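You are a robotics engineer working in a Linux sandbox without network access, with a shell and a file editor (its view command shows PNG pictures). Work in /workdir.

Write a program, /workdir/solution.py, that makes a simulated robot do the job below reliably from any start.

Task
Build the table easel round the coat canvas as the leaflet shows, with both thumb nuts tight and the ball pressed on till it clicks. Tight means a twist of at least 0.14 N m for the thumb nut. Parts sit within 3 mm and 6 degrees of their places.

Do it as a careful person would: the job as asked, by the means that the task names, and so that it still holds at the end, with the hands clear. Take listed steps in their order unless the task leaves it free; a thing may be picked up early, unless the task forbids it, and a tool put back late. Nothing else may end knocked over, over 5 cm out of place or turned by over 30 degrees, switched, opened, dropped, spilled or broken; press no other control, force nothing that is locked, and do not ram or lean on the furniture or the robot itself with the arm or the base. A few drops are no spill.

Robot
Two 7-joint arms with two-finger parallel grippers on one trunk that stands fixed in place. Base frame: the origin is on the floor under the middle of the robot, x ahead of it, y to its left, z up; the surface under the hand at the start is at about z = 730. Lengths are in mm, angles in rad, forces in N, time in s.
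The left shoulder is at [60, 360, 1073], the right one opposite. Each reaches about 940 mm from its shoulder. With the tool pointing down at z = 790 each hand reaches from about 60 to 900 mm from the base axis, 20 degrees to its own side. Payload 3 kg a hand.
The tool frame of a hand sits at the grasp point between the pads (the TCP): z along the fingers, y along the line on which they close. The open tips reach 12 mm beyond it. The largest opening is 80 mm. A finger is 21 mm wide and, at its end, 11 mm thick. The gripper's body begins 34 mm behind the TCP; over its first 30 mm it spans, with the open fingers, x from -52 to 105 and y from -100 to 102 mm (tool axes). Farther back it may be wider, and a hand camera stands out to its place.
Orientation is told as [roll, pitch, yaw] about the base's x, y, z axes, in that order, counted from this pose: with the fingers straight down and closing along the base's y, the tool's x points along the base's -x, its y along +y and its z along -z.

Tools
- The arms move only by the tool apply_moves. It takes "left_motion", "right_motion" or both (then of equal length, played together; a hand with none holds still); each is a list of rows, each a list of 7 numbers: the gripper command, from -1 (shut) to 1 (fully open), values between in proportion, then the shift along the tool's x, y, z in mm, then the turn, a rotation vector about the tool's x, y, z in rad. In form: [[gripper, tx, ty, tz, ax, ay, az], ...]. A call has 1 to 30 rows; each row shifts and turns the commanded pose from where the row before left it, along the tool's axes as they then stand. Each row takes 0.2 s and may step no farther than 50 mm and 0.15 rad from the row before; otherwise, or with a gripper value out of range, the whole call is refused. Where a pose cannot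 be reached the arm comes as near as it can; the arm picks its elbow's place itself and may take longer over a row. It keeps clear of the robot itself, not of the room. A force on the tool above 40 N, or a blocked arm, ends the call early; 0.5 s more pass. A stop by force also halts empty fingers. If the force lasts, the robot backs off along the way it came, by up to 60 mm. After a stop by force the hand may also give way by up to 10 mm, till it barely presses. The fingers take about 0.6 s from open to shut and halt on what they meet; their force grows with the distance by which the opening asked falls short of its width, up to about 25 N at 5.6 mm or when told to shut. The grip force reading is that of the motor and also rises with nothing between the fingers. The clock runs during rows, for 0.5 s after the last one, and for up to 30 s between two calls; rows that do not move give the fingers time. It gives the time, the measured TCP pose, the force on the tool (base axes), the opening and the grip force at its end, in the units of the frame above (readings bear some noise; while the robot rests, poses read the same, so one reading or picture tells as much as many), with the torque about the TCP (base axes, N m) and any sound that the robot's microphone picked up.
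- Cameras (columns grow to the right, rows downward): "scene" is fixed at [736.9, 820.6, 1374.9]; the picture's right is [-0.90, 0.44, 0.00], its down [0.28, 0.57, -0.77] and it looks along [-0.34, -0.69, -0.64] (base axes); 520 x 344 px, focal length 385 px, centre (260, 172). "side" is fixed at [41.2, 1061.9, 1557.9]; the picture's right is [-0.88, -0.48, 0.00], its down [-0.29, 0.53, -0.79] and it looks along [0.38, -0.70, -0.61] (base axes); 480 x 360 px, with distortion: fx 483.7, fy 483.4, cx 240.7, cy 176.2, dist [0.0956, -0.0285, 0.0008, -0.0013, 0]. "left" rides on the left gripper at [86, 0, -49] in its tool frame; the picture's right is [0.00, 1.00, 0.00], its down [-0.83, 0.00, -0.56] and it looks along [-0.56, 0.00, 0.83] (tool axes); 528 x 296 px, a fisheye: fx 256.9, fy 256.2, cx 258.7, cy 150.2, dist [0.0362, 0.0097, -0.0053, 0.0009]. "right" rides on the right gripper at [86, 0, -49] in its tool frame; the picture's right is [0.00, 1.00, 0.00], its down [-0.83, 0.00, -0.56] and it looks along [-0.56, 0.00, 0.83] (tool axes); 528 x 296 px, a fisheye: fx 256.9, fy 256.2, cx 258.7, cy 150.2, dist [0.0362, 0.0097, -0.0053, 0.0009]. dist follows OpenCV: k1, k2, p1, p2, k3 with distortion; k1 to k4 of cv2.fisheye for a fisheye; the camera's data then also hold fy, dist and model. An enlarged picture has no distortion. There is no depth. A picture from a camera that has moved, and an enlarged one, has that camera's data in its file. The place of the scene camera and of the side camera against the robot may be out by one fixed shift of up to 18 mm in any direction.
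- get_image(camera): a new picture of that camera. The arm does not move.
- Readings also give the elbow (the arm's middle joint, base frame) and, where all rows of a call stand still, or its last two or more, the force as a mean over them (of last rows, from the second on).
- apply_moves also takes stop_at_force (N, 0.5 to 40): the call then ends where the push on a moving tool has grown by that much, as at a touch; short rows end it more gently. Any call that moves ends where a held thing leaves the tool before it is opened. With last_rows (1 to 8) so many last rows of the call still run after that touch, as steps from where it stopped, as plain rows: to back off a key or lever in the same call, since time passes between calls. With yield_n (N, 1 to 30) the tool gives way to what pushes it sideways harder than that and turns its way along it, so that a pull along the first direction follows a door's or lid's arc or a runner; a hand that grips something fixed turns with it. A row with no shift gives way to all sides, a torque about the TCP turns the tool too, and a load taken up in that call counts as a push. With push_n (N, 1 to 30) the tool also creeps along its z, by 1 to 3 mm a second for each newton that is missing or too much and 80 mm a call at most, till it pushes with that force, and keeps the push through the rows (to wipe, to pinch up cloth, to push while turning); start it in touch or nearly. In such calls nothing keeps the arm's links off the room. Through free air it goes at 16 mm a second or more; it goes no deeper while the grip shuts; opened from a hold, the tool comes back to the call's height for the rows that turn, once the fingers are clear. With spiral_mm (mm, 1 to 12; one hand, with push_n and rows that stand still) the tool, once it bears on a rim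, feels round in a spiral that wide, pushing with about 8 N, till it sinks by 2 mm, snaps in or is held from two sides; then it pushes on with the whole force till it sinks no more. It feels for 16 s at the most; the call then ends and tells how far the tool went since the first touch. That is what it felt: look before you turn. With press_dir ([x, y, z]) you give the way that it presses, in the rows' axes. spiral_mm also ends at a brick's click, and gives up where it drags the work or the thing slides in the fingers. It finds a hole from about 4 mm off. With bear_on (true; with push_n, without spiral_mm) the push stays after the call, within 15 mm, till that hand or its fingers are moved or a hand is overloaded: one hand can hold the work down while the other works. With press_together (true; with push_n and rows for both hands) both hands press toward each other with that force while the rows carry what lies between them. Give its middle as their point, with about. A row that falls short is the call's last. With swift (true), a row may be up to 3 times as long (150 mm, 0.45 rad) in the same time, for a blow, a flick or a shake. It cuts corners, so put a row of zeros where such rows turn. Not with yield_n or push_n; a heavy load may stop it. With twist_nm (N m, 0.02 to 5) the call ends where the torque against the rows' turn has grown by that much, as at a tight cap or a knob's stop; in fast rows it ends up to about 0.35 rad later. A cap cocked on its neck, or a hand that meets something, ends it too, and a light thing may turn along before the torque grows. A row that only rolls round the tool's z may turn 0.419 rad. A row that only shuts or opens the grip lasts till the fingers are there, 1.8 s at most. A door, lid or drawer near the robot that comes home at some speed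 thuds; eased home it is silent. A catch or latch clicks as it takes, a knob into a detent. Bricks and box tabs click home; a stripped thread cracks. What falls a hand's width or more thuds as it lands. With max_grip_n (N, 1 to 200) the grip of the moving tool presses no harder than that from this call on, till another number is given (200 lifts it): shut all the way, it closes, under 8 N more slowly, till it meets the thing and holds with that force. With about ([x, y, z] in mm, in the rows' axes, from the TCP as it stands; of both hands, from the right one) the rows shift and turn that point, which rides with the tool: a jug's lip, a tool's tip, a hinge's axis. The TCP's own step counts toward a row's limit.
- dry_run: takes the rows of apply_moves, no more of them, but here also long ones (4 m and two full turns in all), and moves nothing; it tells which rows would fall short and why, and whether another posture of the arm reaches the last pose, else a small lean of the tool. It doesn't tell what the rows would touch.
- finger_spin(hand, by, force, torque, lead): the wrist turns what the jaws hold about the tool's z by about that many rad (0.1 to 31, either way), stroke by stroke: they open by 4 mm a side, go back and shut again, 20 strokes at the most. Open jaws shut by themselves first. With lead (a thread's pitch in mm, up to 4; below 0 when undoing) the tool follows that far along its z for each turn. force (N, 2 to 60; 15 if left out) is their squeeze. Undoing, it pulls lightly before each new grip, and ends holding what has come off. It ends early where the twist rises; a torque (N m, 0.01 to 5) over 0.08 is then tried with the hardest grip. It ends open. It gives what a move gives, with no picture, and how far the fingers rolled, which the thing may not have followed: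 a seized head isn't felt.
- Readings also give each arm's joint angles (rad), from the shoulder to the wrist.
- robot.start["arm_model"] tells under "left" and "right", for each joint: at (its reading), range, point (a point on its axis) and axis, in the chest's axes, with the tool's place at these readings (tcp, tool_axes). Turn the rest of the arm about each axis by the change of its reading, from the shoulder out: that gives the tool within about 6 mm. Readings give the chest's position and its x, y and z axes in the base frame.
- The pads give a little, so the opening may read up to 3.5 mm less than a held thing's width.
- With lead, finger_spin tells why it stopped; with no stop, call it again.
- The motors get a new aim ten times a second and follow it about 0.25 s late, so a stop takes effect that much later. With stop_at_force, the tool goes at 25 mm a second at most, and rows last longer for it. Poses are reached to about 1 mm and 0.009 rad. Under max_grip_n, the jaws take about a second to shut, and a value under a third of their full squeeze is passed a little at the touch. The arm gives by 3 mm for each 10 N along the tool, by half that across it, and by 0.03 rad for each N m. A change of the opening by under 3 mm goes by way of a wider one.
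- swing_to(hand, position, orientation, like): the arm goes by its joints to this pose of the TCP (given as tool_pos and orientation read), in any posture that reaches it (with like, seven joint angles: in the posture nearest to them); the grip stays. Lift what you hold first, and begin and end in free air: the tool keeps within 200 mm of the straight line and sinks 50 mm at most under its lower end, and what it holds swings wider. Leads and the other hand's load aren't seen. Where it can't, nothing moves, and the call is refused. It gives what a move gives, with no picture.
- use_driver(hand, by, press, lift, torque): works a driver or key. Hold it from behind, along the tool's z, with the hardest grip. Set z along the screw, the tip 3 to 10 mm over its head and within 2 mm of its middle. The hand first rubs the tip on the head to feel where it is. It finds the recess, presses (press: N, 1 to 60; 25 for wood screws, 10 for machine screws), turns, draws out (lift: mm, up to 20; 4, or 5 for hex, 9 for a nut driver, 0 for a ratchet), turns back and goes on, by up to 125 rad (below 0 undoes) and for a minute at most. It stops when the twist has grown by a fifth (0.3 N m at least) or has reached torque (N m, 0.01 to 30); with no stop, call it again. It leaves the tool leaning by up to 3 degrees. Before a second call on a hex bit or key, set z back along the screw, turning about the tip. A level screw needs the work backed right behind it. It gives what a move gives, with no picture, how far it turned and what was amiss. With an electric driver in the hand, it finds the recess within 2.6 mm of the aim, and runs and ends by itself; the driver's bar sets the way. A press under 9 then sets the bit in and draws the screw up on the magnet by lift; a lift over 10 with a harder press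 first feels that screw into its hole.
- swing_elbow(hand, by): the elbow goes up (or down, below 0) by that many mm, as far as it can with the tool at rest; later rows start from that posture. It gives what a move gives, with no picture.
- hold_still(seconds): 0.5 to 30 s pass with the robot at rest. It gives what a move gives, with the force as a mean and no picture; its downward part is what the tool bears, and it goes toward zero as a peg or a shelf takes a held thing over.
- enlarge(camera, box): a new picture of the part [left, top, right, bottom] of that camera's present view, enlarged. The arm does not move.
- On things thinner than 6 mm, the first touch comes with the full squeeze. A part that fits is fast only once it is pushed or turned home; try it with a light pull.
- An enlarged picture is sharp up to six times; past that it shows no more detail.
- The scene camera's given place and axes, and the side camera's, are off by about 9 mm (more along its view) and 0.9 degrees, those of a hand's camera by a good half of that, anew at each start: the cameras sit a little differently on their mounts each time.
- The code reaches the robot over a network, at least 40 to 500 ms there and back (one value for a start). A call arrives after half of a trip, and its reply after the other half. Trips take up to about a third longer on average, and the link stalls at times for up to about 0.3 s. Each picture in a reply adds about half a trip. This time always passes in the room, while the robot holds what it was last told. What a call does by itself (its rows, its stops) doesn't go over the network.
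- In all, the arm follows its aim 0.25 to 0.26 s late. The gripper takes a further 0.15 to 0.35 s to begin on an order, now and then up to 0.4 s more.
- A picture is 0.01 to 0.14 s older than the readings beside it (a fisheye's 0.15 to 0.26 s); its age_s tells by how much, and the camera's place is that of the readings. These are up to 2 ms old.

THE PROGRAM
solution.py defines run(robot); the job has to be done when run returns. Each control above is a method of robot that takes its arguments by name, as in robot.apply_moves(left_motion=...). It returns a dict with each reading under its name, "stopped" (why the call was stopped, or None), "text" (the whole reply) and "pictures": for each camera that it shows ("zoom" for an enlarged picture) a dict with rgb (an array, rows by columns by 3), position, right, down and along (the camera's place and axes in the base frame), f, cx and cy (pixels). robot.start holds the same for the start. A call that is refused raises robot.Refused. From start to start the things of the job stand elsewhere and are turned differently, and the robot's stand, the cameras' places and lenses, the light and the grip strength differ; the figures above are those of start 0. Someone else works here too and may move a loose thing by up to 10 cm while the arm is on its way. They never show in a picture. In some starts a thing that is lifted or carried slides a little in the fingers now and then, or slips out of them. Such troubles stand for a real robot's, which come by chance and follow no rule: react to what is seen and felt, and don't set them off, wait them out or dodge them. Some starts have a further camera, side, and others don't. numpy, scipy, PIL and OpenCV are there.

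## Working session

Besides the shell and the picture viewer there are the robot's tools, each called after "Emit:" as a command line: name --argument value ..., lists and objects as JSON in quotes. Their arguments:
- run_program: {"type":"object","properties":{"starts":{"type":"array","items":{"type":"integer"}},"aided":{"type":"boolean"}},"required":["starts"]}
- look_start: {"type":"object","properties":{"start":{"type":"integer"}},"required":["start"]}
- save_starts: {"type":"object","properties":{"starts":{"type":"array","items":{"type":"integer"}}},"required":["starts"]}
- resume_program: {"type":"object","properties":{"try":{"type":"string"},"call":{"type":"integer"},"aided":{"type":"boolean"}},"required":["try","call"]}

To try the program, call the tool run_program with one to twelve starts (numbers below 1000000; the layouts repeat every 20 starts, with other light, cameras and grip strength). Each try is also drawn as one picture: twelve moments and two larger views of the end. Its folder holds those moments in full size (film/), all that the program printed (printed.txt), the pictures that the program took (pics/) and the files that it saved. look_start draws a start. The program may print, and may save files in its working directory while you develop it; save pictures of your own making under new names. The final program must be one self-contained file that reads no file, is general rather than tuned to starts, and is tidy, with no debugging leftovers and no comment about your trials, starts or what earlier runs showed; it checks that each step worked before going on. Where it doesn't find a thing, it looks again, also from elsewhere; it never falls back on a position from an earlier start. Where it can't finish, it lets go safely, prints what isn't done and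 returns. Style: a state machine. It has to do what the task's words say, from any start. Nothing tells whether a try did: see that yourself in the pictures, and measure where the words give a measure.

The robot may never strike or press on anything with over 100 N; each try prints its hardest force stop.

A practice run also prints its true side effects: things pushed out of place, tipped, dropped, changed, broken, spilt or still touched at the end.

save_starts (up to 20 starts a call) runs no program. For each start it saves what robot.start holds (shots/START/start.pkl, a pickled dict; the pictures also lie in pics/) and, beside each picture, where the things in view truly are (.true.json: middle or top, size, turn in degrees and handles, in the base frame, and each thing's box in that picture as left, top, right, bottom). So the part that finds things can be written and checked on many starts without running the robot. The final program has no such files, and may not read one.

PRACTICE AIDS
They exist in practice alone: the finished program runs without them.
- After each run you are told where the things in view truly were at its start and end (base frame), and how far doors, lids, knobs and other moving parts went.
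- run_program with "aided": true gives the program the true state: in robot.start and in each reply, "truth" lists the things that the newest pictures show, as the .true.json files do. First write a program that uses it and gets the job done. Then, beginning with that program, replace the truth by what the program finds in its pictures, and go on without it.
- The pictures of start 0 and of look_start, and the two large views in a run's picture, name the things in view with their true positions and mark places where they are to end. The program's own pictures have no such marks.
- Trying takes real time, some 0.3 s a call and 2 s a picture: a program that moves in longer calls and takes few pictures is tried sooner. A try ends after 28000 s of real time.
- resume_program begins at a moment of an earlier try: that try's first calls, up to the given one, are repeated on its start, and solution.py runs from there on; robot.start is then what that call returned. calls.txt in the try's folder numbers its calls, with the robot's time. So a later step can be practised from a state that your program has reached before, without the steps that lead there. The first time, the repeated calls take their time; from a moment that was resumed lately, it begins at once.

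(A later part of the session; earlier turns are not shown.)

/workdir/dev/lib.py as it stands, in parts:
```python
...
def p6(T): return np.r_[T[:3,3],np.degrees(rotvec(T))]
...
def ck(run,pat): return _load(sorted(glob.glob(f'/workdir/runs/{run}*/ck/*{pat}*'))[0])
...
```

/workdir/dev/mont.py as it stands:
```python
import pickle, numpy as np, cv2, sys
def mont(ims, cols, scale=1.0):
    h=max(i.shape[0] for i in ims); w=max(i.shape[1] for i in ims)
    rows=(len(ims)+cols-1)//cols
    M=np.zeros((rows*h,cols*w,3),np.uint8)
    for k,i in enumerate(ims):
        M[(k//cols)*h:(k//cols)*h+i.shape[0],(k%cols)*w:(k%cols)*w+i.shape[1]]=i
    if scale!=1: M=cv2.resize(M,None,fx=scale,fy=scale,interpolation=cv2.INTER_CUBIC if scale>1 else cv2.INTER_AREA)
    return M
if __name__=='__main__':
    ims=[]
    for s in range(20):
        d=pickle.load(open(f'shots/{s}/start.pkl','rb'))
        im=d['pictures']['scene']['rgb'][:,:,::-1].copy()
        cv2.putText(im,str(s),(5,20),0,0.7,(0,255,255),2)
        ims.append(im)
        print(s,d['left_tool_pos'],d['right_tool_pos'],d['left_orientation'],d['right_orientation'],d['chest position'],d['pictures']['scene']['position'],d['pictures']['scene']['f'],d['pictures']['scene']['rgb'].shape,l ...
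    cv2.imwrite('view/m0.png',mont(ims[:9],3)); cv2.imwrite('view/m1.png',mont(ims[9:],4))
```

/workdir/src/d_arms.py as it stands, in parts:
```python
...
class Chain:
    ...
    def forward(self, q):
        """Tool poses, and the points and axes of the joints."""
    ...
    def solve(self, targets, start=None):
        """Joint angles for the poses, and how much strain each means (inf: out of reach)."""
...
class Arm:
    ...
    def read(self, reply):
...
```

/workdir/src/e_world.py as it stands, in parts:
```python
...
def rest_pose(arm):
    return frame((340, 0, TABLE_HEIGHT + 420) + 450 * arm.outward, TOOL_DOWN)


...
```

```bash
cd /workdir && cat src/k_builder.py; cat build.py dev/harness.py dev/lib.py dev/lg.sh dev/ed.py
```

```text
# ---------------------------------------------------------------------------
# The state machine
# ---------------------------------------------------------------------------

State = enum.Enum('State', 'SURVEY NEXT_STEP FIND PICK CARRY HAND_OVER PUT_DOWN ALIGN INSERT CONFIRM '
                           'SCREW VERIFY PUSH RECOVER DONE GIVE_UP')


class Builder:
    """Builds the easel step by step. Each state is a method that gives the next state."""

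    def __init__(self, robot):
        self.rig, self.world = Rig(robot), World()
        self.scout = Scout(self.rig, self.world)
        self.state = State.SURVEY
        self.built = {}                    # step name: its part
        self.failures = Counter()
        self.index = self.part = self.views = self.option = self.arm = None

    def run(self):
        while self.state not in (State.DONE, State.GIVE_UP):
            checkpoint(self)  # dev
            try:
                self.state = getattr(self, self.state.name.lower())()
            except Trouble as trouble:
                print(f'{self.state.name}: {trouble}')
                note('TROUBLE', trouble)  # dev
                self.state = State.RECOVER

    # ----- where the present step's part belongs -----

    @property
    def step(self):
        return STEPS[self.index]

    def place(self, offset=(0, 0, 0)):
        """The part's pose at an offset from its place, going by how the parts that carry it really stand."""
        step = self.step
        poses = [self.built[name].pose @ inv(PLACES[name]) @ step.place @ frame(offset) for name in step.on]
        if len(poses) == 1:
            return poses[0]
        right, left = (apply(pose, y * Y) for pose, y in zip(poses, SIDE_Y.values()))
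        return tool_frame((right + left) / 2, poses[0][:3, 2] + poses[1][:3, 2], left - right)

    def berth(self):
        return easel_berth(self.world, self.rig, self.part, self.step, self.place())

    def shortfall(self):
        """How far the part still is from its place, along its way in."""
        return apply(inv(self.place()), self.part.pose[:3, 3]) @ unit(self.step.way[0])

    # ----- states -----

    def survey(self):
        self.scout.survey()
        self.built['box'] = self.scout.box
        return State.NEXT_STEP

    def next_step(self):
        self.index = next((i for i, step in enumerate(STEPS) if step.name not in self.built), None)
        return State.DONE if self.index is None else State.FIND

    def find(self):
        """Look at the part, and choose a grip from which it can go on to its place."""
        self.part, self.views = self.scout.find(self.step.kind, self.place()[:3, 3])
        route = plan_route(self.world, self.rig, self.part, plan_takes(self.world, self.rig, self.part), self.berth())
        if not route:
            raise Trouble(f'the {self.step.name} cannot be gripped where it lies')
        self.option = route.option.before
        note('part', p6(self.part.pose), 'plan', route.by, self.option.arm.side, self.option.cost, route.option.cost, 'grip', p6(self.option.grip.pose), 'z', self.option.tool[:3, 2], self.option.opening)  # dev
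        return State.PICK

    def pick(self):
        take, part = self.option, self.part
        arm = self.arm = self.scout.take_turn(take.arm)
        arm.set_opening(take.opening)
        travel(self.world, arm, take.tool @ frame(-STROKE * Z))
        view, others = arm.picture(part.centre, 2 * part.shape.radius + 30), self.scout.known(part)
        pose = fit(part.shape, part.pose, [*self.views, view], (2, 1.5, 1, 0.7), (2, 2, 1, 0.003, 0.003, 0.03), others)
        share, count = agreement(part.shape, pose, [view], others, 1.0)
        note('last look', p6(inv(part.pose) @ pose), share, count)  # dev
        snap('pick', [*self.views, view], [(part.shape, pose)], others)  # dev
        if count > 15 and share < 0.45:
            raise Trouble(f'the {self.step.name} is no longer where it was')
        grasp(arm, part, pose @ inv(part.pose) @ take.tool, take.grip)
        arm.move(shifted(arm.aim, 15 * Z), shifted(arm.aim, 60 * Z), pace=12)
        return State.CARRY

    def carry(self):
        """Take the part to where it waits at the easel, or else see to a change of the grip."""
        arm, berth = self.arm, self.berth()
        route = plan_route(self.world, self.rig, self.part, [Option(0, arm, Grip(arm.grasp, arm.width, 0))], berth)
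        if not route:
            raise Trouble(f'the {self.step.name} cannot go on as it is held')
        self.option = route.option
        note('route', route.by, route.option.cost, 'z', route.option.tool[:3, 2], 'x', route.option.tool[:3, 0], route.option.opening, route.option.stop)  # dev
        if route.by != 'direct':
            return State.HAND_OVER if route.by == 'hand_over' else State.PUT_DOWN
        arm.grasp = inv(berth.way[0]) @ self.option.tool
        travel(self.world, arm, berth.way[-1] @ arm.grasp)
        return State.ALIGN

    def hand_over(self):
        giver, taker, part, passing = self.arm, self.option.arm, self.part, self.option
        self.scout.take_turn(giver)
        meeting = next((pose for pose in meetings(self.world, giver, passing)
                        if plan_travel(self.world, giver, pose)), None)
        if meeting is None:
            raise Trouble('the hands find no place to meet')
        travel(self.world, giver, meeting)
        taker.set_opening(passing.opening)
        planned = giver.grasp
        self.measure_grasp(self.watch(outline_points(part), [part], []))
        if (np.array(gap(inv(planned), inv(giver.grasp))) > (2.5, 0.08)).any():
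            return State.CARRY
        moved = (giver.pose @ inv(giver.grasp) - giver.pose @ inv(planned))[:3, 3]
        tool = giver.pose @ passing.tool
        tool = tool @ frame((moved @ tool[:3, 1]) * Y)
        travel(self.world, taker, tool @ frame(-STROKE * Z))
        hold = inv(giver.pose @ inv(planned)) @ giver.pose @ passing.tool
        grasp(taker, part, tool, passing.grip._replace(pose=hold))
        self.arm = taker
        release(self.world, giver, giver.width + PASSING_SPARE)
        park(self.world, giver)
        return State.CARRY

    def put_down(self):
        arm, put = self.arm, self.option
        self.scout.take_turn(arm)
        travel(self.world, arm, shifted(put.tool, 60 * Z))
        if not (arm.feel(shifted(put.tool, 8 * Z), 3) or arm.feel(shifted(put.tool, -8 * Z), 3, pace=1.2)):
            raise Trouble('the table was not felt')
        note('put', p6(inv(put.tool) @ arm.pose))  # dev
        release(self.world, arm, put.opening)
        return State.FIND

    def watch(self, points, but, more):
        """Pictures of some points: one from the working hand, and two from the free one as it keeps clear of more."""
        watcher, middle = self.rig.other(self.arm), points.mean(0)
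        size = 2 * np.linalg.norm(points - middle, axis=1).max() + 60
        taken = []

        def dislike(directions):
            return 0.5 * np.abs(directions[:, 2] - 0.5) + sum(
                5 * np.maximum(np.abs(directions @ unit(view.eye - middle)) - 0.55, 0) for view in taken)

        for _ in range(2):
            if go_and_see(self.world, watcher, points, max(170, size), dislike, but, more, (54, 41, 29, 17)):
                taken.append(watcher.picture(middle, size))
        return [self.arm.picture(middle, size), *taken]

    def play(self):
        """The certainty of the held part's pose: it can slide between the pads and turn about their line."""
        tilt = 0.05 if self.part.kind in ROUND else 0.003
        return certainty((4, 0.2, 4, tilt, 0.1, tilt), self.part, self.arm.pose)

    def measure_grasp(self, views):
        arm, part = self.arm, self.part
        slides = [np.eye(4), *[frame(d * axis) for d in (-6, 6) for axis in (X, Z)], turn(0.13 * Y), turn(-0.13 * Y)]
        starts = [arm.pose @ slide @ inv(arm.grasp) for slide in slides]
        pose, share = best_fit(part.shape, starts, views, self.scout.known(part), self.play())
        note('in hand', p6(inv(arm.pose) @ pose @ arm.grasp), share)  # dev
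        snap('held', views, [(part.shape, pose)], self.scout.known(part))  # dev
        part.pose, arm.grasp = pose, inv(pose) @ arm.pose

    def track_box(self, views):
        """The box can slide: renew its pose, and that of all that is built on it."""
        box = self.built['box']
        others = self.scout.known(box)
        starts = [shifted(box.pose, offset) for offset in (0 * X, 6 * X, -6 * X, 6 * Y, -6 * Y)]
        pose, share = best_fit(box.shape, starts, views, others, (4, 4, 0.7, 0.001, 0.001, 0.03))
        count = agreement(box.shape, pose, views, others)[1]
        note('box', p6(pose), share, count)  # dev
        if count > 80 and share > 0.45:
            change = pose @ inv(box.pose)
            for part in self.built.values():
                part.pose = change @ part.pose

    def measure_together(self, views, weights):
        """Renew the poses of the part and of those that carry it from the same pictures."""
        things = {self.part: weights}
        for name in self.step.on:
            support = self.built[name]
            before = support.pose  # dev
            if name == 'box':
                things[support] = certainty((2, 2, 2, 0.001, 0.001, 0.01))
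            else:
                nominal = self.built['box'].pose @ PLACES[name]
                things[support] = certainty((1.5, 1.5, 1.5, 0.02, 0.02, 0.02), support, support.pose)
                support.pose, share = best_fit(support.shape, [support.pose, nominal], views, self.scout.known(support), things[support])
                note('support', name, p6(inv(before) @ support.pose), share)  # dev
        compare(things, views, [thing for thing in self.world.things if thing.kind not in ('mat', 'room')])
        note('supports', [p6(inv(self.built['box'].pose @ PLACES[name]) @ self.built[name].pose) for name in self.step.on])  # dev
        snap(self.state.name, views, [(t.shape, t.pose) for t in things], self.scout.known())  # dev

    def glance(self):
        """A picture of the part from each hand as it stands, after a wider one of the box."""
        views = [arm.picture(self.part.centre, 2 * self.part.shape.radius + 60) for arm in self.rig.arms]
        self.track_box([*views, self.rig.other(self.arm).picture(self.built['box'].centre, 280)])
        return views

    def align(self):
        """Measure how the part lies in the fingers and against its place."""
        arm, part, step = self.arm, self.part, self.step
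        hand, way = hand_shape(round(self.option.opening)), [self.place(offset) for offset in offsets_in(step)]
        more = [(hand, pose @ arm.grasp) for pose in way[::2]] + [(hand, way[0] @ arm.grasp @ frame(-STROKE * Z))]
        entry = apply(self.place(step.way[-1]), part.shape.vertices[::1 + len(part.shape.vertices) // 40])
        views = self.watch(np.vstack([outline_points(part), entry]), [part, *map(self.built.get, step.on)], more)
        planned = arm.grasp
        self.measure_grasp(views)
        self.track_box([*views, self.rig.other(arm).picture(self.built['box'].centre, 280)])
        self.measure_together(views, self.play())
        arm.grasp = inv(part.pose) @ arm.pose
        note('joint', p6(inv(planned) @ arm.grasp))  # dev
        if (np.array(gap(planned, arm.grasp)) > (4, 0.08)).any():
            return State.CARRY
        return State.INSERT

    def steer(self, offset):
        """The command that takes the held part's leading end to an offset from its place, if possible without a turn."""
        arm, tip, place = self.arm, TIPS.get(self.part.kind, np.zeros(3)), self.place(offset)
        if gap(place, self.part.pose)[1] > 0.012:
            return place @ arm.grasp
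        return frame(apply(place, tip) - arm.pose[:3, :3] @ apply(inv(arm.grasp), tip), arm.aim[:3, :3])

    def astray(self):
        """How far the part's leading end is to the side of its way in."""
        tip, axis = TIPS.get(self.part.kind, np.zeros(3)), unit(self.step.way[0])
        place = self.place(self.shortfall() * axis)
        return np.linalg.norm(np.cross(apply(inv(place) @ self.part.pose, tip) - tip, axis))

    def insert(self):
        arm, step = self.arm, self.step
        axis, offsets = unit(step.way[0]), offsets_in(step)
        last, force = offsets[self.option.stop], PUSH_FORCE.get(step.kind, 12)
        arm.move(self.place(step.way[-1] + 8 * unit(offsets[-1] - step.way[-1])) @ arm.grasp, pace=5)
        if not any(arm.feel(self.steer(offset + 2 * axis), force, pace=2.5) for offset in step.way[::-1]):
            for _ in range(4):
                note('astray', self.astray())  # dev
                if self.astray() > 0.45:
                    arm.feel(self.steer(step.way[0] + 2 * axis), force, pace=1)
            pace = 1.2 if np.linalg.norm(step.way[0] - last) < 25 else 3.2
            stopped = arm.feel(self.steer(last if last.any() else -4 * axis), force, pace)
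            note('insert', stopped, p6(inv(self.place()) @ self.part.pose), self.place()[:3, :3].T @ arm.force)  # dev
        return State.SCREW if step.kind == 'nut' else State.CONFIRM

    def confirm(self):
        """Let go only when the pictures show that the part has gone in."""
        arm, step = self.arm, self.step
        views = self.glance()
        self.measure_grasp(views)
        self.measure_together(views, self.play())
        arm.grasp = inv(self.part.pose) @ arm.pose
        note('confirm', p6(inv(self.place()) @ self.part.pose))  # dev
        if self.shortfall() > max(LET_GO.get(step.kind, (0,))) + 2.5 or self.astray() > 3:
            raise Trouble(f'the {step.name} did not go in')
        release(self.world, arm, self.option.opening)
        return State.VERIFY

    def verify(self):
        """See that the part is there, and how far in."""
        views = self.glance()
        part, place, axis = self.part, self.place(), unit(self.step.way[0])
        weights = certainty((*(0.7 + 3 * np.abs(axis)), 0.02, 0.02, 0.02), part, place)
        starts = [place @ frame(short * axis) for short in np.arange(0, max(self.shortfall(), 0) + 6, 5)]
        part.pose, share = best_fit(part.shape, starts, views, self.scout.known(part), weights)
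        self.measure_together(views, weights)
        note('verify', p6(inv(self.place()) @ part.pose), share)  # dev
        if self.shortfall() > 1.8:
            return State.PUSH
        part.built_in, self.built[self.step.name] = True, part
        return State.NEXT_STEP

    def push(self):
        """Press the part home with the fingertips."""
        part, axis = self.part, unit(self.step.way[0])
        start = self.shortfall() + 12
        way = [self.place(short * axis) for short in np.linspace(0, start, int(start / 18) + 2)]
        options = Berth(self.world, self.rig, part, way, (0,)).extend(fresh_options(self.rig.arms, pokes(part.kind)))
        if not options:
            raise Trouble(f'the fingers cannot get at the {self.step.name}')
        arm = self.arm = options[0].arm
        hold = inv(way[0]) @ options[0].tool
        note('push', arm.side, options[0].cost, p6(hold), options[0].tool[:3, 2])  # dev
        self.scout.take_turn(arm)
        arm.set_opening(0)
        travel(self.world, arm, way[-1] @ hold @ frame(-30 * Z))
        arm.move(way[-1] @ hold, pace=8)
        stopped = arm.feel(frame((self.place(-4 * axis) @ hold)[:3, 3], arm.aim[:3, :3]), PUSH_FORCE.get(part.kind, 12), pace=1.2)
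        note('pushed', stopped, p6(inv(way[0]) @ arm.pose @ inv(hold)))  # dev
        arm.move(way[-1] @ hold, pace=8)
        back_out(self.world, arm)
        arm.set_opening(60)
        return State.VERIFY

    def recover(self):
        return State.GIVE_UP


def run(robot):
    cv2.setNumThreads(1)
    Builder(robot).run()
"""build.py -> final solution.py ; build.py dev [key=value ...] -> with harness (stop=regex, resume=ckfile, state=, script=)"""
import glob,sys,json,re,os
text='\n\n'.join(open(f).read() for f in sorted(glob.glob('/workdir/src/*.py')))
if sys.argv[1:]:
    text+='\n\n'+open('/workdir/dev/harness.py').read(); cfg={'resume':{}}
    for a in sys.argv[2:]:
        k,v=a.split('=',1)
        if k=='resume':
            run,pat=v.split(':'); f=sorted(glob.glob(f'/workdir/runs/{run}*/ck/*{pat}*'))
            f=f[0]; cfg['resume'][re.search(r'start(\d+)',f).group(1)]=f; print('try',f.split('/')[3],'call',int(os.path.basename(f).split('_')[0]),os.path.basename(f))
        else: cfg[k]='/workdir/'+v if k=='script' else v
    json.dump(cfg,open('/workdir/dev/cfg.json','w'))
else: text=''.join(l for l in text.splitlines(True) if not l.rstrip().endswith('# dev'))
compile(text,'solution.py','exec')
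open('/workdir/solution.py','w').write(text)
print(len(text.splitlines()),'lines')
import resource,pickle,json,os,sys,time,types,traceback,glob
np.set_printoptions(precision=2,suppress=True,linewidth=200)
_D=types.SimpleNamespace(n=0,clock=0.0,log=None,stop=None,t0=time.time(),last=None)
def p6(T): return np.r_[T[:3,3],np.degrees(rotvec(T))].round(2)
def note(*a):
    a=[tuple(round(float(y),2) for y in x) if isinstance(x,tuple) and all(isinstance(y,(int,float,np.number)) for y in x) else round(float(x),2) if isinstance(x,(float,np.floating)) else x for x in a]
    with open('log.txt','a') as f: print(f'[{_D.n} {_D.clock:.0f}s]',*a,file=f)
def snap(tag,views,things,others=()):
    ims=[]
    for view in views:
        im=view.rgb[:,:,::-1].copy()
        for sh,T in things:
            for q in visible_edges(sh,T,view,[o for o in others if o[1] is not T])[1]: cv2.circle(im,tuple(int(round(v*16)) for v in q),14,(0,0,255),-1,cv2.LINE_AA,4)
        ims.append(cv2.resize(im[::-1,::-1],(528,528)))
    if ims:
        os.makedirs('snap',exist_ok=True); cv2.imwrite(f'snap/{_D.n:04d}_{tag}.jpg',np.hstack(ims),[1,92])
        for v in views: v._cache={}
        _dump((views,[(next(k for k,s in SHAPES.items() if s is sh),T) for sh,T in things if any(s is sh for s in SHAPES.values())]),f'snap/{_D.n:04d}_{tag}.pkl')
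class _Spy:
    def __init__(s,robot): s._r=robot; s.Refused=robot.Refused; s.start=robot.start
    def __getattr__(s,name):
        f=getattr(s._r,name)
        def call(**k):
            _D.n+=1
            try: r=f(**k)
            except s.Refused as e: note('REFUSED',name,e); raise
            _D.clock=r.get('clock',_D.clock); _D.last=r
            with open('replies.txt','a') as o:
                print(_D.n,name,{a:(f'{len(b)} rows' if a.endswith('motion') else b) for a,b in k.items()},' | '.join(l for l in r.get('text','').split('\n') if not any(w in l for w in('joint angles','elbow','chest'))),file=o)
            return r
        return call
class _P(pickle.Pickler):
    def persistent_id(s,o):
        if isinstance(o,_Spy): return ('robot',)
        if isinstance(o,State): return ('state',o.name)
        if isinstance(o,type) and globals().get(o.__name__) is o and o.__module__==State.__module__: return ('class',o.__name__)
        if isinstance(o,Shape):
            for k,v in SHAPES.items():
                if v is o: return ('shape',k)
            if len(o.solids)==8: return ('fingers',int(round(2*(np.abs(o.solids[0][:,1]).max()-12))))
            if len(o.solids)==len(hand_boxes(10)[0]): return ('hand',int(round(2*np.abs(o.solids[0][:,1]).min())))
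        return None
class _Any:
    def __new__(c,*a): return object.__new__(c)
def _dump(o,fn):
    with open(fn,'wb') as f: _P(f).dump(o)
def _load(fn,robot=None):
    class U(pickle.Unpickler):
        def persistent_load(s,p):
            return robot if p[0]=='robot' else State[p[1]] if p[0]=='state' else globals().get(p[1],_Any) if p[0]=='class' else SHAPES[p[1]] if p[0]=='shape' else finger_shape(p[1]) if p[0]=='fingers' else hand_shape(p[1])
    return U(open(fn,'rb')).load()
class _Stop(Exception): pass
def checkpoint(b):
    os.makedirs('ck',exist_ok=True); name=b.step.name.replace(' ','_') if b.index is not None else '-'
    for v in b.views or (): v._cache={}
    st=b.rig.start; b.rig.start=None; _dump(b,f'ck/{_D.n:04d}_{name}_{b.state.name}.pkl'); b.rig.start=st
    note('==',name,b.state.name,f'cpu {time.process_time():.0f} real {time.time()-_D.t0:.0f} mem {resource.getrusage(0).ru_maxrss//1000}')
    if _D.stop and re.search(_D.stop,f'{name} {b.state.name}') and _D.n>_D.n0: raise _Stop()
import re,ctypes
def _one_thread():
        for n in ('scipy_openblas_set_num_threads64_','scipy_openblas_set_num_threads'):
            try: getattr(ctypes.CDLL(l),n)(1)
            except Exception: pass
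_one_thread()
def run(robot):
    cv2.setNumThreads(1)
    cfg=json.load(open('/workdir/dev/cfg.json')); _D.stop=cfg.get('stop'); spy=_Spy(robot); _D.n0=0
    try:
        if robot.start.get('clock',1)>0.5:
            start=re.search(r'start(\d+)',os.getcwd()).group(1); fn=cfg['resume'][start]
            b=_load(fn,spy); _D.n=_D.n0=int(os.path.basename(fn).split('_')[0]); note('resumed',fn)
            for k in [k for k,v in vars(b).items() if hasattr(Builder,k) or isinstance(v,_Any)]: delattr(b,k)
            for k,v in vars(Builder(types.SimpleNamespace(start=pickle.load(open(f'/workdir/shots/{int(start)%20}/start.pkl','rb'))))).items():
                if k not in vars(b): setattr(b,k,v)
            if cfg.get('state'): b.state=State[cfg['state']]
        else: b=Builder(spy)
        if cfg.get('script'): exec(open(cfg['script']).read(),{**globals(),'b':b})
        else: b.run(); checkpoint(b)
    except _Stop: print('stopped as asked')
    except Exception: note(traceback.format_exc()); print(traceback.format_exc()[-600:])
import glob,pickle,sys,time
sys.path.insert(0,'/workdir/dev')
from mont import mont
for _f in sorted(glob.glob('/workdir/src/*.py')): exec(compile(open(_f).read(),_f,'exec'))
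np.set_printoptions(precision=2,suppress=True,linewidth=160)
def overlay(view,things,up=1,col=(0,0,255),flip=True,others=(),label=None):
    im=view.rgb[:,:,::-1].copy()
    if up!=1: im=cv2.resize(im,None,fx=up,fy=up,interpolation=cv2.INTER_CUBIC)
    for sh,T in things:
        p,px,n=visible_edges(sh,T,view,others)
        for q in px: cv2.circle(im,tuple(int(round(((v+0.5)*up-0.5)*16)) for v in q),14,col,-1,cv2.LINE_AA,4)
    if flip: im=im[::-1,::-1].copy()
    if label: cv2.putText(im,label,(5,20),0,0.6,(0,255,255),2)
    return im
def p6(T): return np.r_[T[:3,3],np.degrees(rotvec(T))]
def edge_report(sh,T,views,reach=1.2):
    """per straight edge: 3D offset of the real edge from the model's"""
    acc={}
    for v in views:
        p,px,n=visible_edges(sh,T,v)
        if not len(p): continue
        sc=v.scale(apply(T,sh.centre)); off,st=nearest_edges(v,px,n,reach*sc)
        r=pixel_rates(v,apply(T,p),n)@T[:3,:3]/sc
        for i in range(len(p)):
            j=np.flatnonzero((sh.points==p[i]).all(1))
            if not len(j): continue
            t=np.abs(sh.tangents[j[0]])
            if t.max()<0.99999: continue
            key=tuple('*' if t[a]>0.5 else round(float(p[i,a]),1) for a in range(3))
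            acc.setdefault(key,[]).append((*r[i],off[i]/sc,st[i]))
    out=[]
    for k,a in sorted(acc.items(),key=lambda x:str(x[0])):
        a=np.array(a)
        if a[:,4].sum()<5: continue
        s=robust_step(a[:,:3],a[:,3],a[:,4],0.25,np.eye(3)*0.3,np.zeros(3))
        out.append('('+' '.join('*' if k[i]=='*' else f'{k[i]:g}{s[i]:+.1f}' for i in range(3))+')')
    print(' '.join(out))
NAMES={'upright':'easel upright','ledge':'easel ledge','rail':'head rail','mast':'easel mast','drawer':'pencil drawer','clamp':'canvas clamp','ball':'ball finial','peg':'brass peg','nut':'thumb nut','pot':'blue water pot','brush':'short red brush','box':'easel box','canvas':'coat canvas'}
def load_world(run):
    T,C=pickle.load(open(run+'/world.pkl','rb')); w=World()
    for k,P in T: w.add(k,P)
    w.mat=w.things[0]; cams={}
    for s,(o,st) in zip(SIDES,C): cams[s]=Camera(); cams[s].offset=o; cams[s].stretch=st
    return w,cams
def load_views(run,cams=None):
    out=[]; cams=cams or {s:Camera() for s in SIDES}
    for tag,side,p,arms in pickle.load(open(run+'/log.pkl','rb')):
        v=View(p,cams[side]); v.side=side; v.tag=tag
        v.screens=[((finger_shape if s==side else hand_shape)(round(o)),T) for s,(T,o) in zip(SIDES,arms)]
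        out.append(v)
    return out
def vs_truth(s,kind,P):
    c=apply(P,SHAPES[kind].centre)
    t=min([t for t in truth(s) if t['name']==NAMES[kind]],key=lambda t:np.linalg.norm(t['centre']-c))
    return c-t['centre'],np.degrees(np.arccos((P[:3,:3]@(Y if kind=='brush' else Z))[2])),t['tilt']
import json,os
def truth(start):
    out=[]
    for f in ('side','left','right','scene'):
        fn=f'/workdir/shots/{start%20}/pics/000_{f}.true.json'
        if os.path.exists(fn):
            for t in json.load(open(fn))['things']:
                if not any(t['name']==o['name'] and t['centre']==o['centre'] for o in out): out.append(t)
    return out

LIE=rot(np.pi/2*X)
def kit(b):
    def lying(kind,c): return Thing(kind,frame(b+c,LIE)@frame(-SHAPES[kind].centre))
    return [Thing('mat',frame(b+(-47.5,0,0))),Thing('box',frame(b)),lying('upright',(-172.5,237,15)),lying('upright',(-120.5,237,15)),lying('mast',(87.5,236,17)),Thing('canvas',frame(b+(82.5,-275,0))),Thing('brush',frame(b+(5.5,-225,13)))]
def true_box(start):
    b=np.array([t for t in truth(start) if t['name']=='easel upright'][0]['centre'],float); u=[t['centre'] for t in truth(start) if t['name']=='easel upright']
    b=np.array([np.round((min(x[0] for x in u)+172.5-537.5)/50)*50+537.5,u[0][1]-237,738]); return b
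_p6=p6
exec(compile(open('/workdir/dev/harness.py').read(),'harness','exec'))
def note(*a): print(*a)
def snap(*a,**k): pass
def ck(run,pat): return _load(sorted(glob.glob(f'/workdir/runs/{run}*/ck/*{pat}*'))[0])
def snapped(run,pat): return _load(sorted(glob.glob(f'/workdir/runs/{run}*/snap/*{pat}*.pkl'))[0])
#!/bin/bash
# lg.sh RUN [grep-pattern]: compact log
sed -e 's/array(//g; s/\])/]/g; s/  */ /g; s/\[ /[/g; s/ \]/]/g; s/ cpu.*//' /workdir/runs/$1*/log.txt | grep -E "${2:-.}" | cut -c1-${3:-230}
def sub(fn,a,b,n=1):
    fn='/workdir/src/'+fn if '/' not in fn else fn
    s=open(fn).read(); assert s.count(a)>=1,(fn,a[:60]); open(fn,'w').write(s.replace(a,b) if n==0 else s.replace(a,b,n))
def cut(fn,a,b,new):
    """replace from the start of a up to (not including) b; b=None: to the end"""
    fn='/workdir/src/'+fn if '/' not in fn else fn
    s=open(fn).read(); i=s.index(a); j=len(s) if b is None else s.index(b,i+1); open(fn,'w').write(s[:i]+new+s[j:])
```

```bash
cd /workdir && cat src/f_search.py
```

```text
# ---------------------------------------------------------------------------
# Finding things: by colour and outline first, then by their edges
# ---------------------------------------------------------------------------

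MATERIAL = {'box': 'walnut', 'upright': 'beech', 'ledge': 'beech', 'rail': 'beech', 'mast': 'beech',
            'drawer': 'beech', 'clamp': 'walnut', 'ball': 'walnut', 'peg': 'brass', 'nut': 'brass',
            'pot': 'blue', 'brush': 'red'}
# Hue range (degrees in the plane of log red/green and log green/blue) and least saturation.
HUES = {'beech': (28, 78, 0.09), 'walnut': (2, 52, 0.10), 'brass': (60, 135, 0.17), 'blue': (195, 275, 0.13),
        'red': (-25, 60, 0.15)}
MAT_TINT = np.array([-0.30, 0.03, -0.78])      # the mat against the table: two hues and brightness
# The directions, in its own axes, that may point up when a part lies about.
RESTS = {'box': [Z], 'upright': [Y], 'ledge': [Z, -Z, X, -X], 'rail': [Z, -Z, X], 'mast': [X, Y],
         'drawer': [Z, -Z, Y, -Y], 'clamp': [Z - 0.14 * X, 0.15 * X - Z, X, -X, Y, -Y],
         'ball': [Z, -Z, X, X + Z, X - Z], 'peg': [Z, -Z, X], 'nut': [Z, -Z, X, X + Z],
         'pot': [Z, -Z, X, 2 * Z + X], 'brush': [Z]}
ROUND = {'peg': Z, 'nut': Z, 'ball': Z, 'pot': Z, 'brush': Y}


def ramp(values, low, high):
    return np.clip((values - low) / (high - low), 0, 1)


def tints(view):
    log = np.log(cv2.GaussianBlur(view.rgb.astype(np.float32), (0, 0), 0.8) + 6)
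    return np.dstack([log[..., 0] - log[..., 1], log[..., 1] - log[..., 2], log.mean(2)])


def pixel_grid(view, step=1):
    return np.dstack(np.meshgrid(*[np.arange(0, n, step) for n in view.size])).astype(float)


def paint(view, mask, shape, pose, corner=(0, 0)):
    """Mark a shape's outline in a mask whose first pixel is the view's pixel `corner`."""
    for vertices in shape.solids:
        world = apply(pose, vertices)
        if ((world - view.eye) @ view.pose[:3, 2] > 2).any():
            pixels = np.clip(view.project(world) - corner, -2e4, 2e4)
            cv2.fillConvexPoly(mask, cv2.convexHull(np.round(8 * pixels).astype(np.int32)), 1, shift=3)
    return mask


class Colours:
    """How much each pixel of a view looks like each material, where it may show a loose part."""

    def __init__(self, world, view, known):
        self.view = view
        ground = view.at_height(pixel_grid(view, 4), world.mat.pose[2, 3] - MAT_THICKNESS)
        table = world.on_table(ground) & ((ground - view.eye) @ view.pose[:3, 2] > 0)
        self.free = cv2.resize(table.astype(np.uint8), tuple(view.size), interpolation=cv2.INTER_NEAREST)
        for shape, pose in (*view.screens, *known):
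            self.set_aside(shape, pose)
        tint = tints(view)
        on_mat = world.floor(ground) > ground[..., 2] + 1
        whites = (tint[::4, ::4] - on_mat[..., None] * MAT_TINT)[self.free[::4, ::4] > 0]
        white = np.median(whites, 0) if len(whites) > 50 else np.array([0.15, 0.12, 5.1])
        for width in (0.15, 0.08, 0.05, 0.05):
            weight = np.exp(-0.5 * (((whites - white) / (width, width, 0.5)) ** 2).sum(1))
            white = (weight @ whites + 1e-3 * white) / (weight.sum() + 1e-3)
        tint -= white
        hue, depth = np.arctan2(tint[..., 1], tint[..., 0]) / DEG, np.hypot(tint[..., 0], tint[..., 1])
        self.like = {}                     # from 0 to 255
        for material, (low, high, least) in HUES.items():
            off = np.abs(hue - (low + high) / 2)
            likely = ramp(np.minimum(off, np.abs(360 - off)) - (high - low) / 2, 6, -6) * ramp(depth / least, 0.6, 1.4)
            if material == 'walnut':
                likely *= ramp(tint[..., 2], 0.0, -0.25)
            self.like[material] = (255 * likely).astype(np.uint8)

    def set_aside(self, shape, pose):
        taken = paint(self.view, np.zeros_like(self.free), shape, pose)
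        self.free &= 1 - cv2.dilate(taken, np.ones((5, 5), np.uint8))

    def cover(self, kind, pose):
        """Area and colour share (mm^2) within a part's outline, and in a band round it."""
        view, shape = self.view, SHAPES[kind]
        scale = view.scale(apply(pose, shape.centre))
        band, pixels = int(max(3, 4 * scale)), view.project(apply(pose, shape.vertices))
        low = np.clip(pixels.min(0) - band - 2, 0, view.size).astype(int)
        high = np.clip(pixels.max(0) + band + 3, 0, view.size).astype(int)
        if (high <= low).any():
            return np.zeros(4)
        window = np.s_[low[1]:high[1], low[0]:high[0]]
        free, likely = self.free[window] > 0, self.like[MATERIAL[kind]][window] / 255
        if kind in ('drawer', 'box'):
            likely = np.maximum(likely, self.like['brass'][window] / 255)
        outside = 1 - paint(view, np.zeros(free.shape, np.uint8), shape, pose, low)
        away = cv2.distanceTransform(outside, cv2.DIST_L2, 3)
        inside, round_it = free & (away == 0), free & (away > 1.1) & (away <= band + 1)
        return np.array([inside.sum(), likely[inside].sum(), round_it.sum(), likely[round_it].sum()]) / scale ** 2


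def colour_match(kind, pose, colours):
    """Near 1 where the part's colour fills its outline and ends there."""
    area, filled, band, spilt = sum(c.cover(kind, pose) for c in colours)
    return filled / (area + 30) - spilt / (band + 30)


def plan_view(colours, material, points):
    """How much the material shows at a sheet of points, over all views."""
    total, weights = 0, 0.05
    for c in colours:
        pixels = c.view.project_sheet(points)
        steep = unit(c.view.eye - points[::4, ::4])[..., 2].astype(np.float32)
        weight = sample(c.free, pixels) * c.view.contains(pixels) * cv2.resize(steep ** 4, points.shape[1::-1])
        total, weights = total + weight * sample(c.like[material], pixels) / 255, weights + weight
    return (total / weights).astype(np.float32)


def grid_step(kind):
    return 4.0 if SHAPES[kind].radius > 45 else 2.5


@functools.lru_cache(maxsize=None)
def footprints(kind):
    """For each way a part can lie: its pose over its middle, that middle's height, and a template."""
    shape, step, found = SHAPES[kind], grid_step(kind), []
    middle = shape.cloud.mean(0)
    half = int((shape.radius + 14) / step)
    lifts = (0, 8) if kind in ('upright', 'mast', 'brush') else (0,)      # these may lie on rests
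    for rest, (up, lift) in enumerate(itertools.product(RESTS[kind], lifts)):
        upright = kind in ROUND and abs(unit(up) @ ROUND[kind]) > 0.99
        for yaw in np.linspace(0, 2 * np.pi, 1 if upright else 36 if shape.radius > 45 else 12, endpoint=False):
            pose = frame(R=rot(yaw * Z) @ swing(up, Z)) @ frame(-middle)
            mask = np.zeros((2 * half + 1,) * 2, np.uint8)
            for vertices in shape.solids:
                corners = np.round(8 * (apply(pose, vertices)[:, 1::-1] / step + half)).astype(np.int32)
                cv2.fillConvexPoly(mask, cv2.convexHull(corners), 1, shift=3)
            band = cv2.dilate(mask, np.ones((3, 3), np.uint8), iterations=int(8 / step)) - mask
            template = (mask / mask.sum() - band / band.sum()).astype(np.float32)
            found.append((rest, pose, lift - apply(pose, shape.vertices)[:, 2].min(), template))
    return found


def guesses(world, kind, colours, middle, half, places):
    """Likely poses of a part within a rectangle, in lists that share one place."""
    axes = [np.arange(m - h, m + h, grid_step(kind)) for m, h in zip(middle, half)]
    ground = np.dstack([*np.meshgrid(*axes, indexing='ij'), np.zeros((len(axes[0]), len(axes[1])))])
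    ground[..., 2] = cv2.dilate(world.floor(ground), np.ones((5, 5), np.uint8))
    sheets, peaks = {}, []
    for rest, pose, height, template in footprints(kind):
        lift = 4 * round(height / 4)
        if lift not in sheets:
            sheets[lift] = plan_view(colours, MATERIAL[kind], ground + lift * Z)
        scores = cv2.matchTemplate(np.pad(sheets[lift], len(template) // 2), template, cv2.TM_CCORR)
        for _ in range(places):
            i, j = np.unravel_index(scores.argmax(), scores.shape)
            peaks.append((scores[i, j], rest, shifted(pose, ground[i, j] + height * Z)))
            scores[max(i - 7, 0):i + 8, max(j - 7, 0):j + 8] = -1
    found, shape = [], SHAPES[kind]
    for score, rest, pose in sorted(peaks, key=lambda peak: -peak[0]):
        here = apply(pose, shape.centre)
        place = next((p for p in found if np.linalg.norm((p[0] - here)[:2]) < max(18, 0.4 * shape.radius)), None)
        if not place and len(found) < places and score > 0.25:
            found.append((here, score, [(rest, pose)]))
        elif place and score > 0.65 * place[1]:
            alike = [other for r, other in place[2] if r == rest]
            if len(alike) < 4 and all(gap(other, pose)[1] > 1.0 for other in alike):
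                place[2].append((rest, pose))
    return [[pose for _, pose in poses] for _, _, poses in found]


def best_views(views, point, count):
    """The views that show a point largest."""
    seen = [view for view in views if view.contains(view.project(point), 10) and not view.hidden(point[None])[0]]
    return sorted(seen, key=lambda view: -view.scale(point))[:count]


def lookalikes(kind, pose):
    """The pose, and others in which the part would show much the same outline."""
    shape = SHAPES[kind]
    if kind == 'ball':
        return [pose]
    middle = frame(np.median(shape.cloud, 0) if kind == 'drawer' else shape.cloud.mean(0))
    turns = [np.pi * X] if kind in ROUND else [np.pi * X, np.pi * Y, np.pi * Z]
    turns += [np.pi / 2 * Z, -np.pi / 2 * Z] * (kind in ('clamp', 'upright'))
    poses = [pose] + [pose @ middle @ turn(vector) @ inv(middle) for vector in turns]
    length = np.eye(3)[np.ptp(shape.vertices, axis=0).argmax()]
    return poses + [pose @ frame(d * length) for d in (-6, 6) if shape.radius > 45]


def identify(world, kind, poses, colours, others):
    """Fit each guess of how a part lies; gives the best one's score and pose."""
    shape = SHAPES[kind]
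    views = best_views([c.view for c in colours], apply(poses[0], shape.centre), 4)
    others = [(s, T) for s, T in others
              if any(screened(view.eye, apply(poses[0], shape.vertices), [(s, T)]).any() for view in views)]

    def rating(pose):
        share, count = agreement(shape, pose, views, others)
        points = apply(pose, shape.cloud)
        lift = (points[:, 2] - world.floor(points)).min()
        return share + colour_match(kind, pose, colours) - 0.05 * max(-lift - 2, lift - 10, 0), share * count

    def ranked(poses, reaches):
        poses = [fit(shape, pose, views, reaches, (6, 6, 5, 0.2, 0.2, 0.25), others) for pose in poses]
        scores, supports = np.array([rating(pose) for pose in poses]).T
        return [(scores[i] / 2, poses[i]) for i in np.argsort(-scores - 0.6 * supports / (supports.max() + 1))]

    poses = [pose for _, pose in ranked(poses, (6, 4, 3, 2, 1.5))]
    poses = [pose for _, pose in ranked(lookalikes(kind, poses[0]) + poses[1:3], (3, 2, 1.5, 1))]
    return ranked(poses[:2], (1.5, 1, 0.7, 0.7))[0]


def find_parts(world, kinds, views, known, middle, half, hint=None):
    """Look for parts of the listed kinds within a rectangle; gives (kind, pose) of those found.

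    known lists the solids that are accounted for; hint is a thing as it was last seen.
    Large parts are settled first.
    """
    known, found = list(known), []
    colours = [Colours(world, view, known) for view in views]
    for group in (('box',), ('drawer', 'ledge'), ('rail', 'upright'), ('mast', 'clamp', 'pot'),
                  ('brush',), ('nut', 'peg', 'ball')):
        wanted, rated = [kind for kind in kinds if kind in group], []
        for kind in set(wanted):
            places = 1 + sum(MATERIAL[other] == MATERIAL[kind] for other in wanted)
            starts = guesses(world, kind, colours, middle, half, places)
            if hint and hint.kind == kind:
                starts = [[hint.pose, *poses] for poses in starts[:1]] + starts[1:] or [[hint.pose]]
            for poses in starts:
                rated.append((*identify(world, kind, poses, colours, known), kind))
        for score, pose, kind in sorted(rated, key=lambda entry: -entry[0]):
            if kind in wanted and score > 0.5 and colour_match(kind, pose, colours) > 0.35:
                wanted.remove(kind)
                found.append((kind, pose))
                known.append((SHAPES[kind], pose))
                for c in colours:
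                    c.set_aside(SHAPES[kind], pose)
    return found


def lay_flat(world, kind, pose, views, others):
    """The nearest pose in which a part lies squarely on the table, if the pictures allow it; else its own."""
    shape, up = SHAPES[kind], pose[2, :3]
    rests = [*unit(RESTS[kind]), *np.eye(3), *-np.eye(3)]
    if kind in ROUND:
        rests = [ROUND[kind], -ROUND[kind], unit(up * (1 - ROUND[kind]))]
    rest = max(rests, key=lambda rest: rest @ up)
    if rest @ up < (0.85 if kind == 'ball' else 0.97):
        return pose
    flat = nudge(pose, apply(pose, shape.centre), np.r_[0, 0, 0, rotvec(swing(pose[:3, :3] @ rest, Z))])
    points = apply(flat, shape.cloud)
    lift = (points[:, 2] - world.floor(points)).min()
    flat = fit(shape, shifted(flat, -lift * (lift < 4) * Z), views, (1.5, 1, 0.7),
               (3, 3, 0.2 if lift < 4 else 2, 0.001, 0.001, 0.1), others)
    shares = [agreement(shape, T, views, others, 0.8)[0] for T in (flat, pose)]
    note('lay flat', kind, np.degrees(np.arccos(min(rest @ up, 1))), lift, tuple(shares))  # dev
    return flat if shares[0] > shares[1] - 0.04 else pose


def find_mat(views):
    """The pose of the one large green rectangle on the table, or None."""
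    step = 6.0
    axes = np.arange(0, 1300, step), np.arange(-900, 900, step)
    ground = np.dstack([*np.meshgrid(*axes, indexing='ij'), np.full((len(axes[0]), len(axes[1])), TABLE_HEIGHT)])
    total, weights = 0, 0.01
    for view in views:
        pixels = view.project_sheet(ground)
        free = np.zeros(view.rgb.shape[:2], np.uint8)
        for shape, pose in view.screens:
            paint(view, free, shape, pose)
        weight = view.contains(pixels) * (1.0 - sample(free, pixels))
        tint = sample(tints(view), pixels)
        tint -= np.median(tint[weight > 0], 0)
        total, weights = total + weight * ramp(tint[..., 0], -0.12, -0.24) * (tint[..., 2] < 0), weights + weight
    green, best = (total / weights).astype(np.float32), (0.3, None)
    square = np.dstack(np.meshgrid(*[np.arange(-72, 73) * step] * 2, indexing='ij'))
    for yaw in np.arange(-88, 90, 2) * DEG:
        out = (np.abs(square @ rot(yaw * Z)[:2, :2]) - MAT_HALF).max(2)
        inner, outer = (out < 0) & (out > -25), (out > 0) & (out < 25)
        scores = cv2.filter2D(green, -1, (inner / inner.sum() - outer / outer.sum()).astype(np.float32))
        if scores.max() > best[0]:
            place = ground[np.unravel_index(scores.argmax(), scores.shape)]
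            best = scores.max(), frame(place + MAT_THICKNESS * Z, rot(yaw * Z))
    return best[1]


def face_points(x, *patches):
    """Points on an upright face, for patches given as (y values, z values)."""
    return np.array([(x, y, z) for ys, zs in patches for y in ys for z in zs], float)


# The dark and the blank places of the two printed things.
PRINTS = {
    'leaflet': (apply(PAGE, face_points(0, ((-148, -120, -92), (30, 55, 78)), ((142, 160, 178), (220,)),
                                        ((22, 40, 55), (32,)), ((40,), (55, 70)), ((-80,), (147,)))),
                apply(PAGE, face_points(0, ((-170, -70), (30, 55, 78)), ((142, 160, 178), (197, 250)),
                                        ((0, 80), (32, 70)), ((-108, -52), (147,))))),
    'canvas': (face_points(-8, ((-16, 0, 16), (25, 45, 62)), ((-9, 9), (92, 104))),
               face_points(-8, ((-43, 43), (25, 50, 75, 130)), ((-28, 28), (135,))))}


def find_print(kind, views, around, reach, others=()):
    """The pose of a printed thing that stands within reach (x, y, yaw) of a pose, and its edges' score."""
    dark, blank = PRINTS[kind]
    signs = np.r_[np.full(len(dark), -1 / len(dark)), np.full(len(blank), 1 / len(blank))]
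    shifts = np.array(list(itertools.product(*[np.arange(-r, r + 1, 6.0) for r in reach[:2]], [0])))
    lights = [cv2.GaussianBlur(tints(view)[..., 2], (0, 0), 2.0) for view in views]
    rated = []
    for yaw in np.arange(-reach[2], reach[2] + 1, 3) * DEG:
        points = apply(around, shifts[:, None] + np.vstack([dark, blank]) @ rot(yaw * Z).T)
        scores = 0
        for view, light in zip(views, lights):
            pixels = view.project_sheet(points)
            seen, values = view.contains(pixels), sample(light, pixels)
            mean = (values * seen).sum(1, keepdims=True) / (seen.sum(1, keepdims=True) + 1e-6)
            scores = scores + (np.clip(values - mean, -0.4, 0.4) * seen) @ signs
        rated.append((scores.max(), around @ frame(shifts[scores.argmax()], rot(yaw * Z))))
    shape, fitted = SHAPES[kind], []
    for _, pose in sorted(rated, key=lambda entry: -entry[0])[:3]:
        pose = fit(shape, pose, views, (8, 6, 4, 3, 2, 1.5, 1), (10, 10, 1, 0.002, 0.002, 0.1), others)
        fitted.append((agreement(shape, pose, views, others, 1.0)[0], pose))
    return max(fitted, key=lambda entry: entry[0])
```

```bash
cd /workdir && tail -4 runs/022_start0/replies.txt | cut -c1-1200; ls runs/022_start0 runs/022_start0/film; tail -5 runs/022_start0/calls.txt | cut -c1-400; dev/lg.sh 022 | tail -12
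```

```text
268 enlarge {'camera': 'left', 'box': [126, 152, 186, 212]} 7.28 times; it has an f, cx and cy of its own
269 enlarge {'camera': 'right', 'box': [191, 96, 327, 232]} 3.68 times; it has an f, cx and cy of its own
270 enlarge {'camera': 'left', 'box': [83, 105, 200, 221]} 3.51 times; it has an f, cx and cy of its own
271 apply_moves {'right_motion': '30 rows'} clock: 544.9 | left_tool_pos: [337.7, 450.6, 1148.9] | left_orientation: [-0.002, -0.002, 0.0] | left_ft_force: [0.1, -0.3, -0.1] | left_moment: [0.03, 0.04, 0.04] | left_opening: 24.2 | left_grip_force: 0.0 | right_tool_pos: [371.9, -443.7, 1143.3] | right_orientation: [-0.201, 0.143, 0.007] | right_ft_force: [0.2, 0.5, -1.0] | right_moment: [0.0, 0.03, 0.01] | right_opening: 60.0 | right_grip_force: 0.1 | right joints allow a turn about the tool's z of: [1.92, -4.538] | the right forearm leant on something, up to 126 N | hardest press of base, trunk or arm so far: 117 N | stops so far: 1 | stopped in row 30 (right hand): the arm was blocked; the commanded pose is now the measured one
runs/022_start0:
calls.txt
ck
film
film.png
log.txt
pics
printed.txt
replies.txt
snap
solution.py

runs/022_start0/film:
00_223s.png
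01_236s.png
02_279s.png
03_298s.png
04_314s.png
05_354s.png
06_374s.png
07_419s.png
08_442s.png
09_467s.png
10_521s.png
11_548s.png
267 534.8 s hold_still
268 535.0 s enlarge
269 535.3 s enlarge
270 535.6 s enlarge
271 544.9 s apply_moves
[256 501s] == left_peg PUSH
[256 501s] push right 0.36 [-2.68 -1.55 54.64 39. -145.55 10.45] [0.82 -0.24 -0.53]
[263 528s] pushed False [1.29 0.9 -2.24 -0.04 0.07 0.04]
[266 534s] == left_peg VERIFY
[270 535s] box [589.42 179.22 738.57 -0.06 -0.01 0.06] 0.79 446
[270 535s] support left upright [-1.01 0.53 -1.37 -0.3 1.32 0.69] 0.92
[270 535s] supports [[0.05, 0.72, -0.01, 0.01, -0.35, 1.67]]
[270 535s] verify [1.54 -0.71 -0.84 -1.86 -2.08 -0.28] 0.88
[270 535s] == left_peg NEXT_STEP
[270 535s] == ledge FIND
[271 545s] TROUBLE the right arm was stopped: stopped in row 30 (right hand): the arm was blocked; the commanded pose is now the measured one
[271 545s] == ledge RECOVER
```

View /workdir/runs/022_start0/film/11_548s.png

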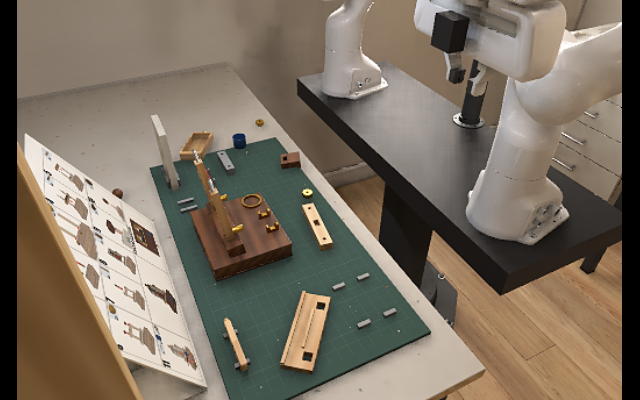

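```bash
cd /workdir && cat > /tmp/a.py <<'E'
exec(open('/workdir/dev/lib.py').read())
for pat in ('0270*FIND','0271'):
    b=ck('022',pat); 
    for arm in b.rig.arms:
        print(arm.side, arm.q, p6(arm.pose)); T,pts,ax=arm.chain.forward(arm.q); print(pts[0].round(0).tolist())
arm=b.rig.arms[1]
print(arm.chain.low,arm.chain.high)
q,s=arm.chain.solve(rest_pose(arm)); print(q,s, arm.chain.forward(q)[1][0].round(0).tolist())
print(p6(b.world.mat.pose))
E
python3 /tmp/a.py; grep -l "leant\|blocked" runs/*/replies.txt runs/*/printed.txt 2>/dev/null
```

```text
left [-2.42  1.2   2.49  2.56 -0.6   1.67  0.38] [ 337.98  448.82 1149.34    0.16  179.9    -0.05]
[[60.0, 360.0, 1073.0], [60.0, 360.0, 1073.0], [-162.0, 553.0, 1189.0], [-110.0, 575.0, 1250.0], [256.0, 482.0, 1357.0], [256.0, 482.0, 1357.0], [338.0, 450.0, 1250.0]]
right [ 0.41  1.36  1.17  1.42 -2.17  1.73  1.49] [505.71 241.13 850.75 -20.45 122.86 -30.23]
[[60.0, -360.0, 1073.0], [60.0, -360.0, 1073.0], [343.0, -236.0, 1140.0], [319.0, -164.0, 1109.0], [338.0, 212.0, 999.0], [338.0, 212.0, 999.0], [423.0, 266.0, 904.0]]
left [-2.42  1.2   2.49  2.56 -0.6   1.67  0.38] [ 337.7   450.6  1148.9     0.    179.89   -0.18]
[[60.0, 360.0, 1073.0], [60.0, 360.0, 1073.0], [-162.0, 553.0, 1189.0], [-110.0, 575.0, 1250.0], [256.0, 482.0, 1357.0], [256.0, 482.0, 1357.0], [338.0, 450.0, 1250.0]]
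right [-1.78  1.4   2.33  2.38 -0.91  2.16  0.76] [ 371.9  -443.7  1143.3     1.83 -171.01   17.29]
[[60.0, -360.0, 1073.0], [60.0, -360.0, 1073.0], [-4.0, -664.0, 1128.0], [56.0, -667.0, 1184.0], [340.0, -464.0, 1364.0], [340.0, -464.0, 1364.0], [386.0, -425.0, 1239.0]]
[-2.86 -1.73 -2.86  0.1  -2.86 -0.58 -3.65] [2.86 1.73 2.86 3.04 2.86 3.12 2.08]
[[-0.31 -0.86 -0.    2.61 -0.    1.4  -0.31]] [0.] [[60.0, -360.0, 1073.0], [60.0, -360.0, 1073.0], [-168.0, -287.0, 1278.0], [-117.0, -303.0, 1341.0], [256.0, -423.0, 1357.0], [256.0, -423.0, 1357.0], [340.0, -450.0, 1250.0]]
[540.2  179.18 737.75  -0.    -0.     0.15]
runs/022_start0/replies.txt
runs/021_start0/printed.txt
runs/022_start0/printed.txt
```

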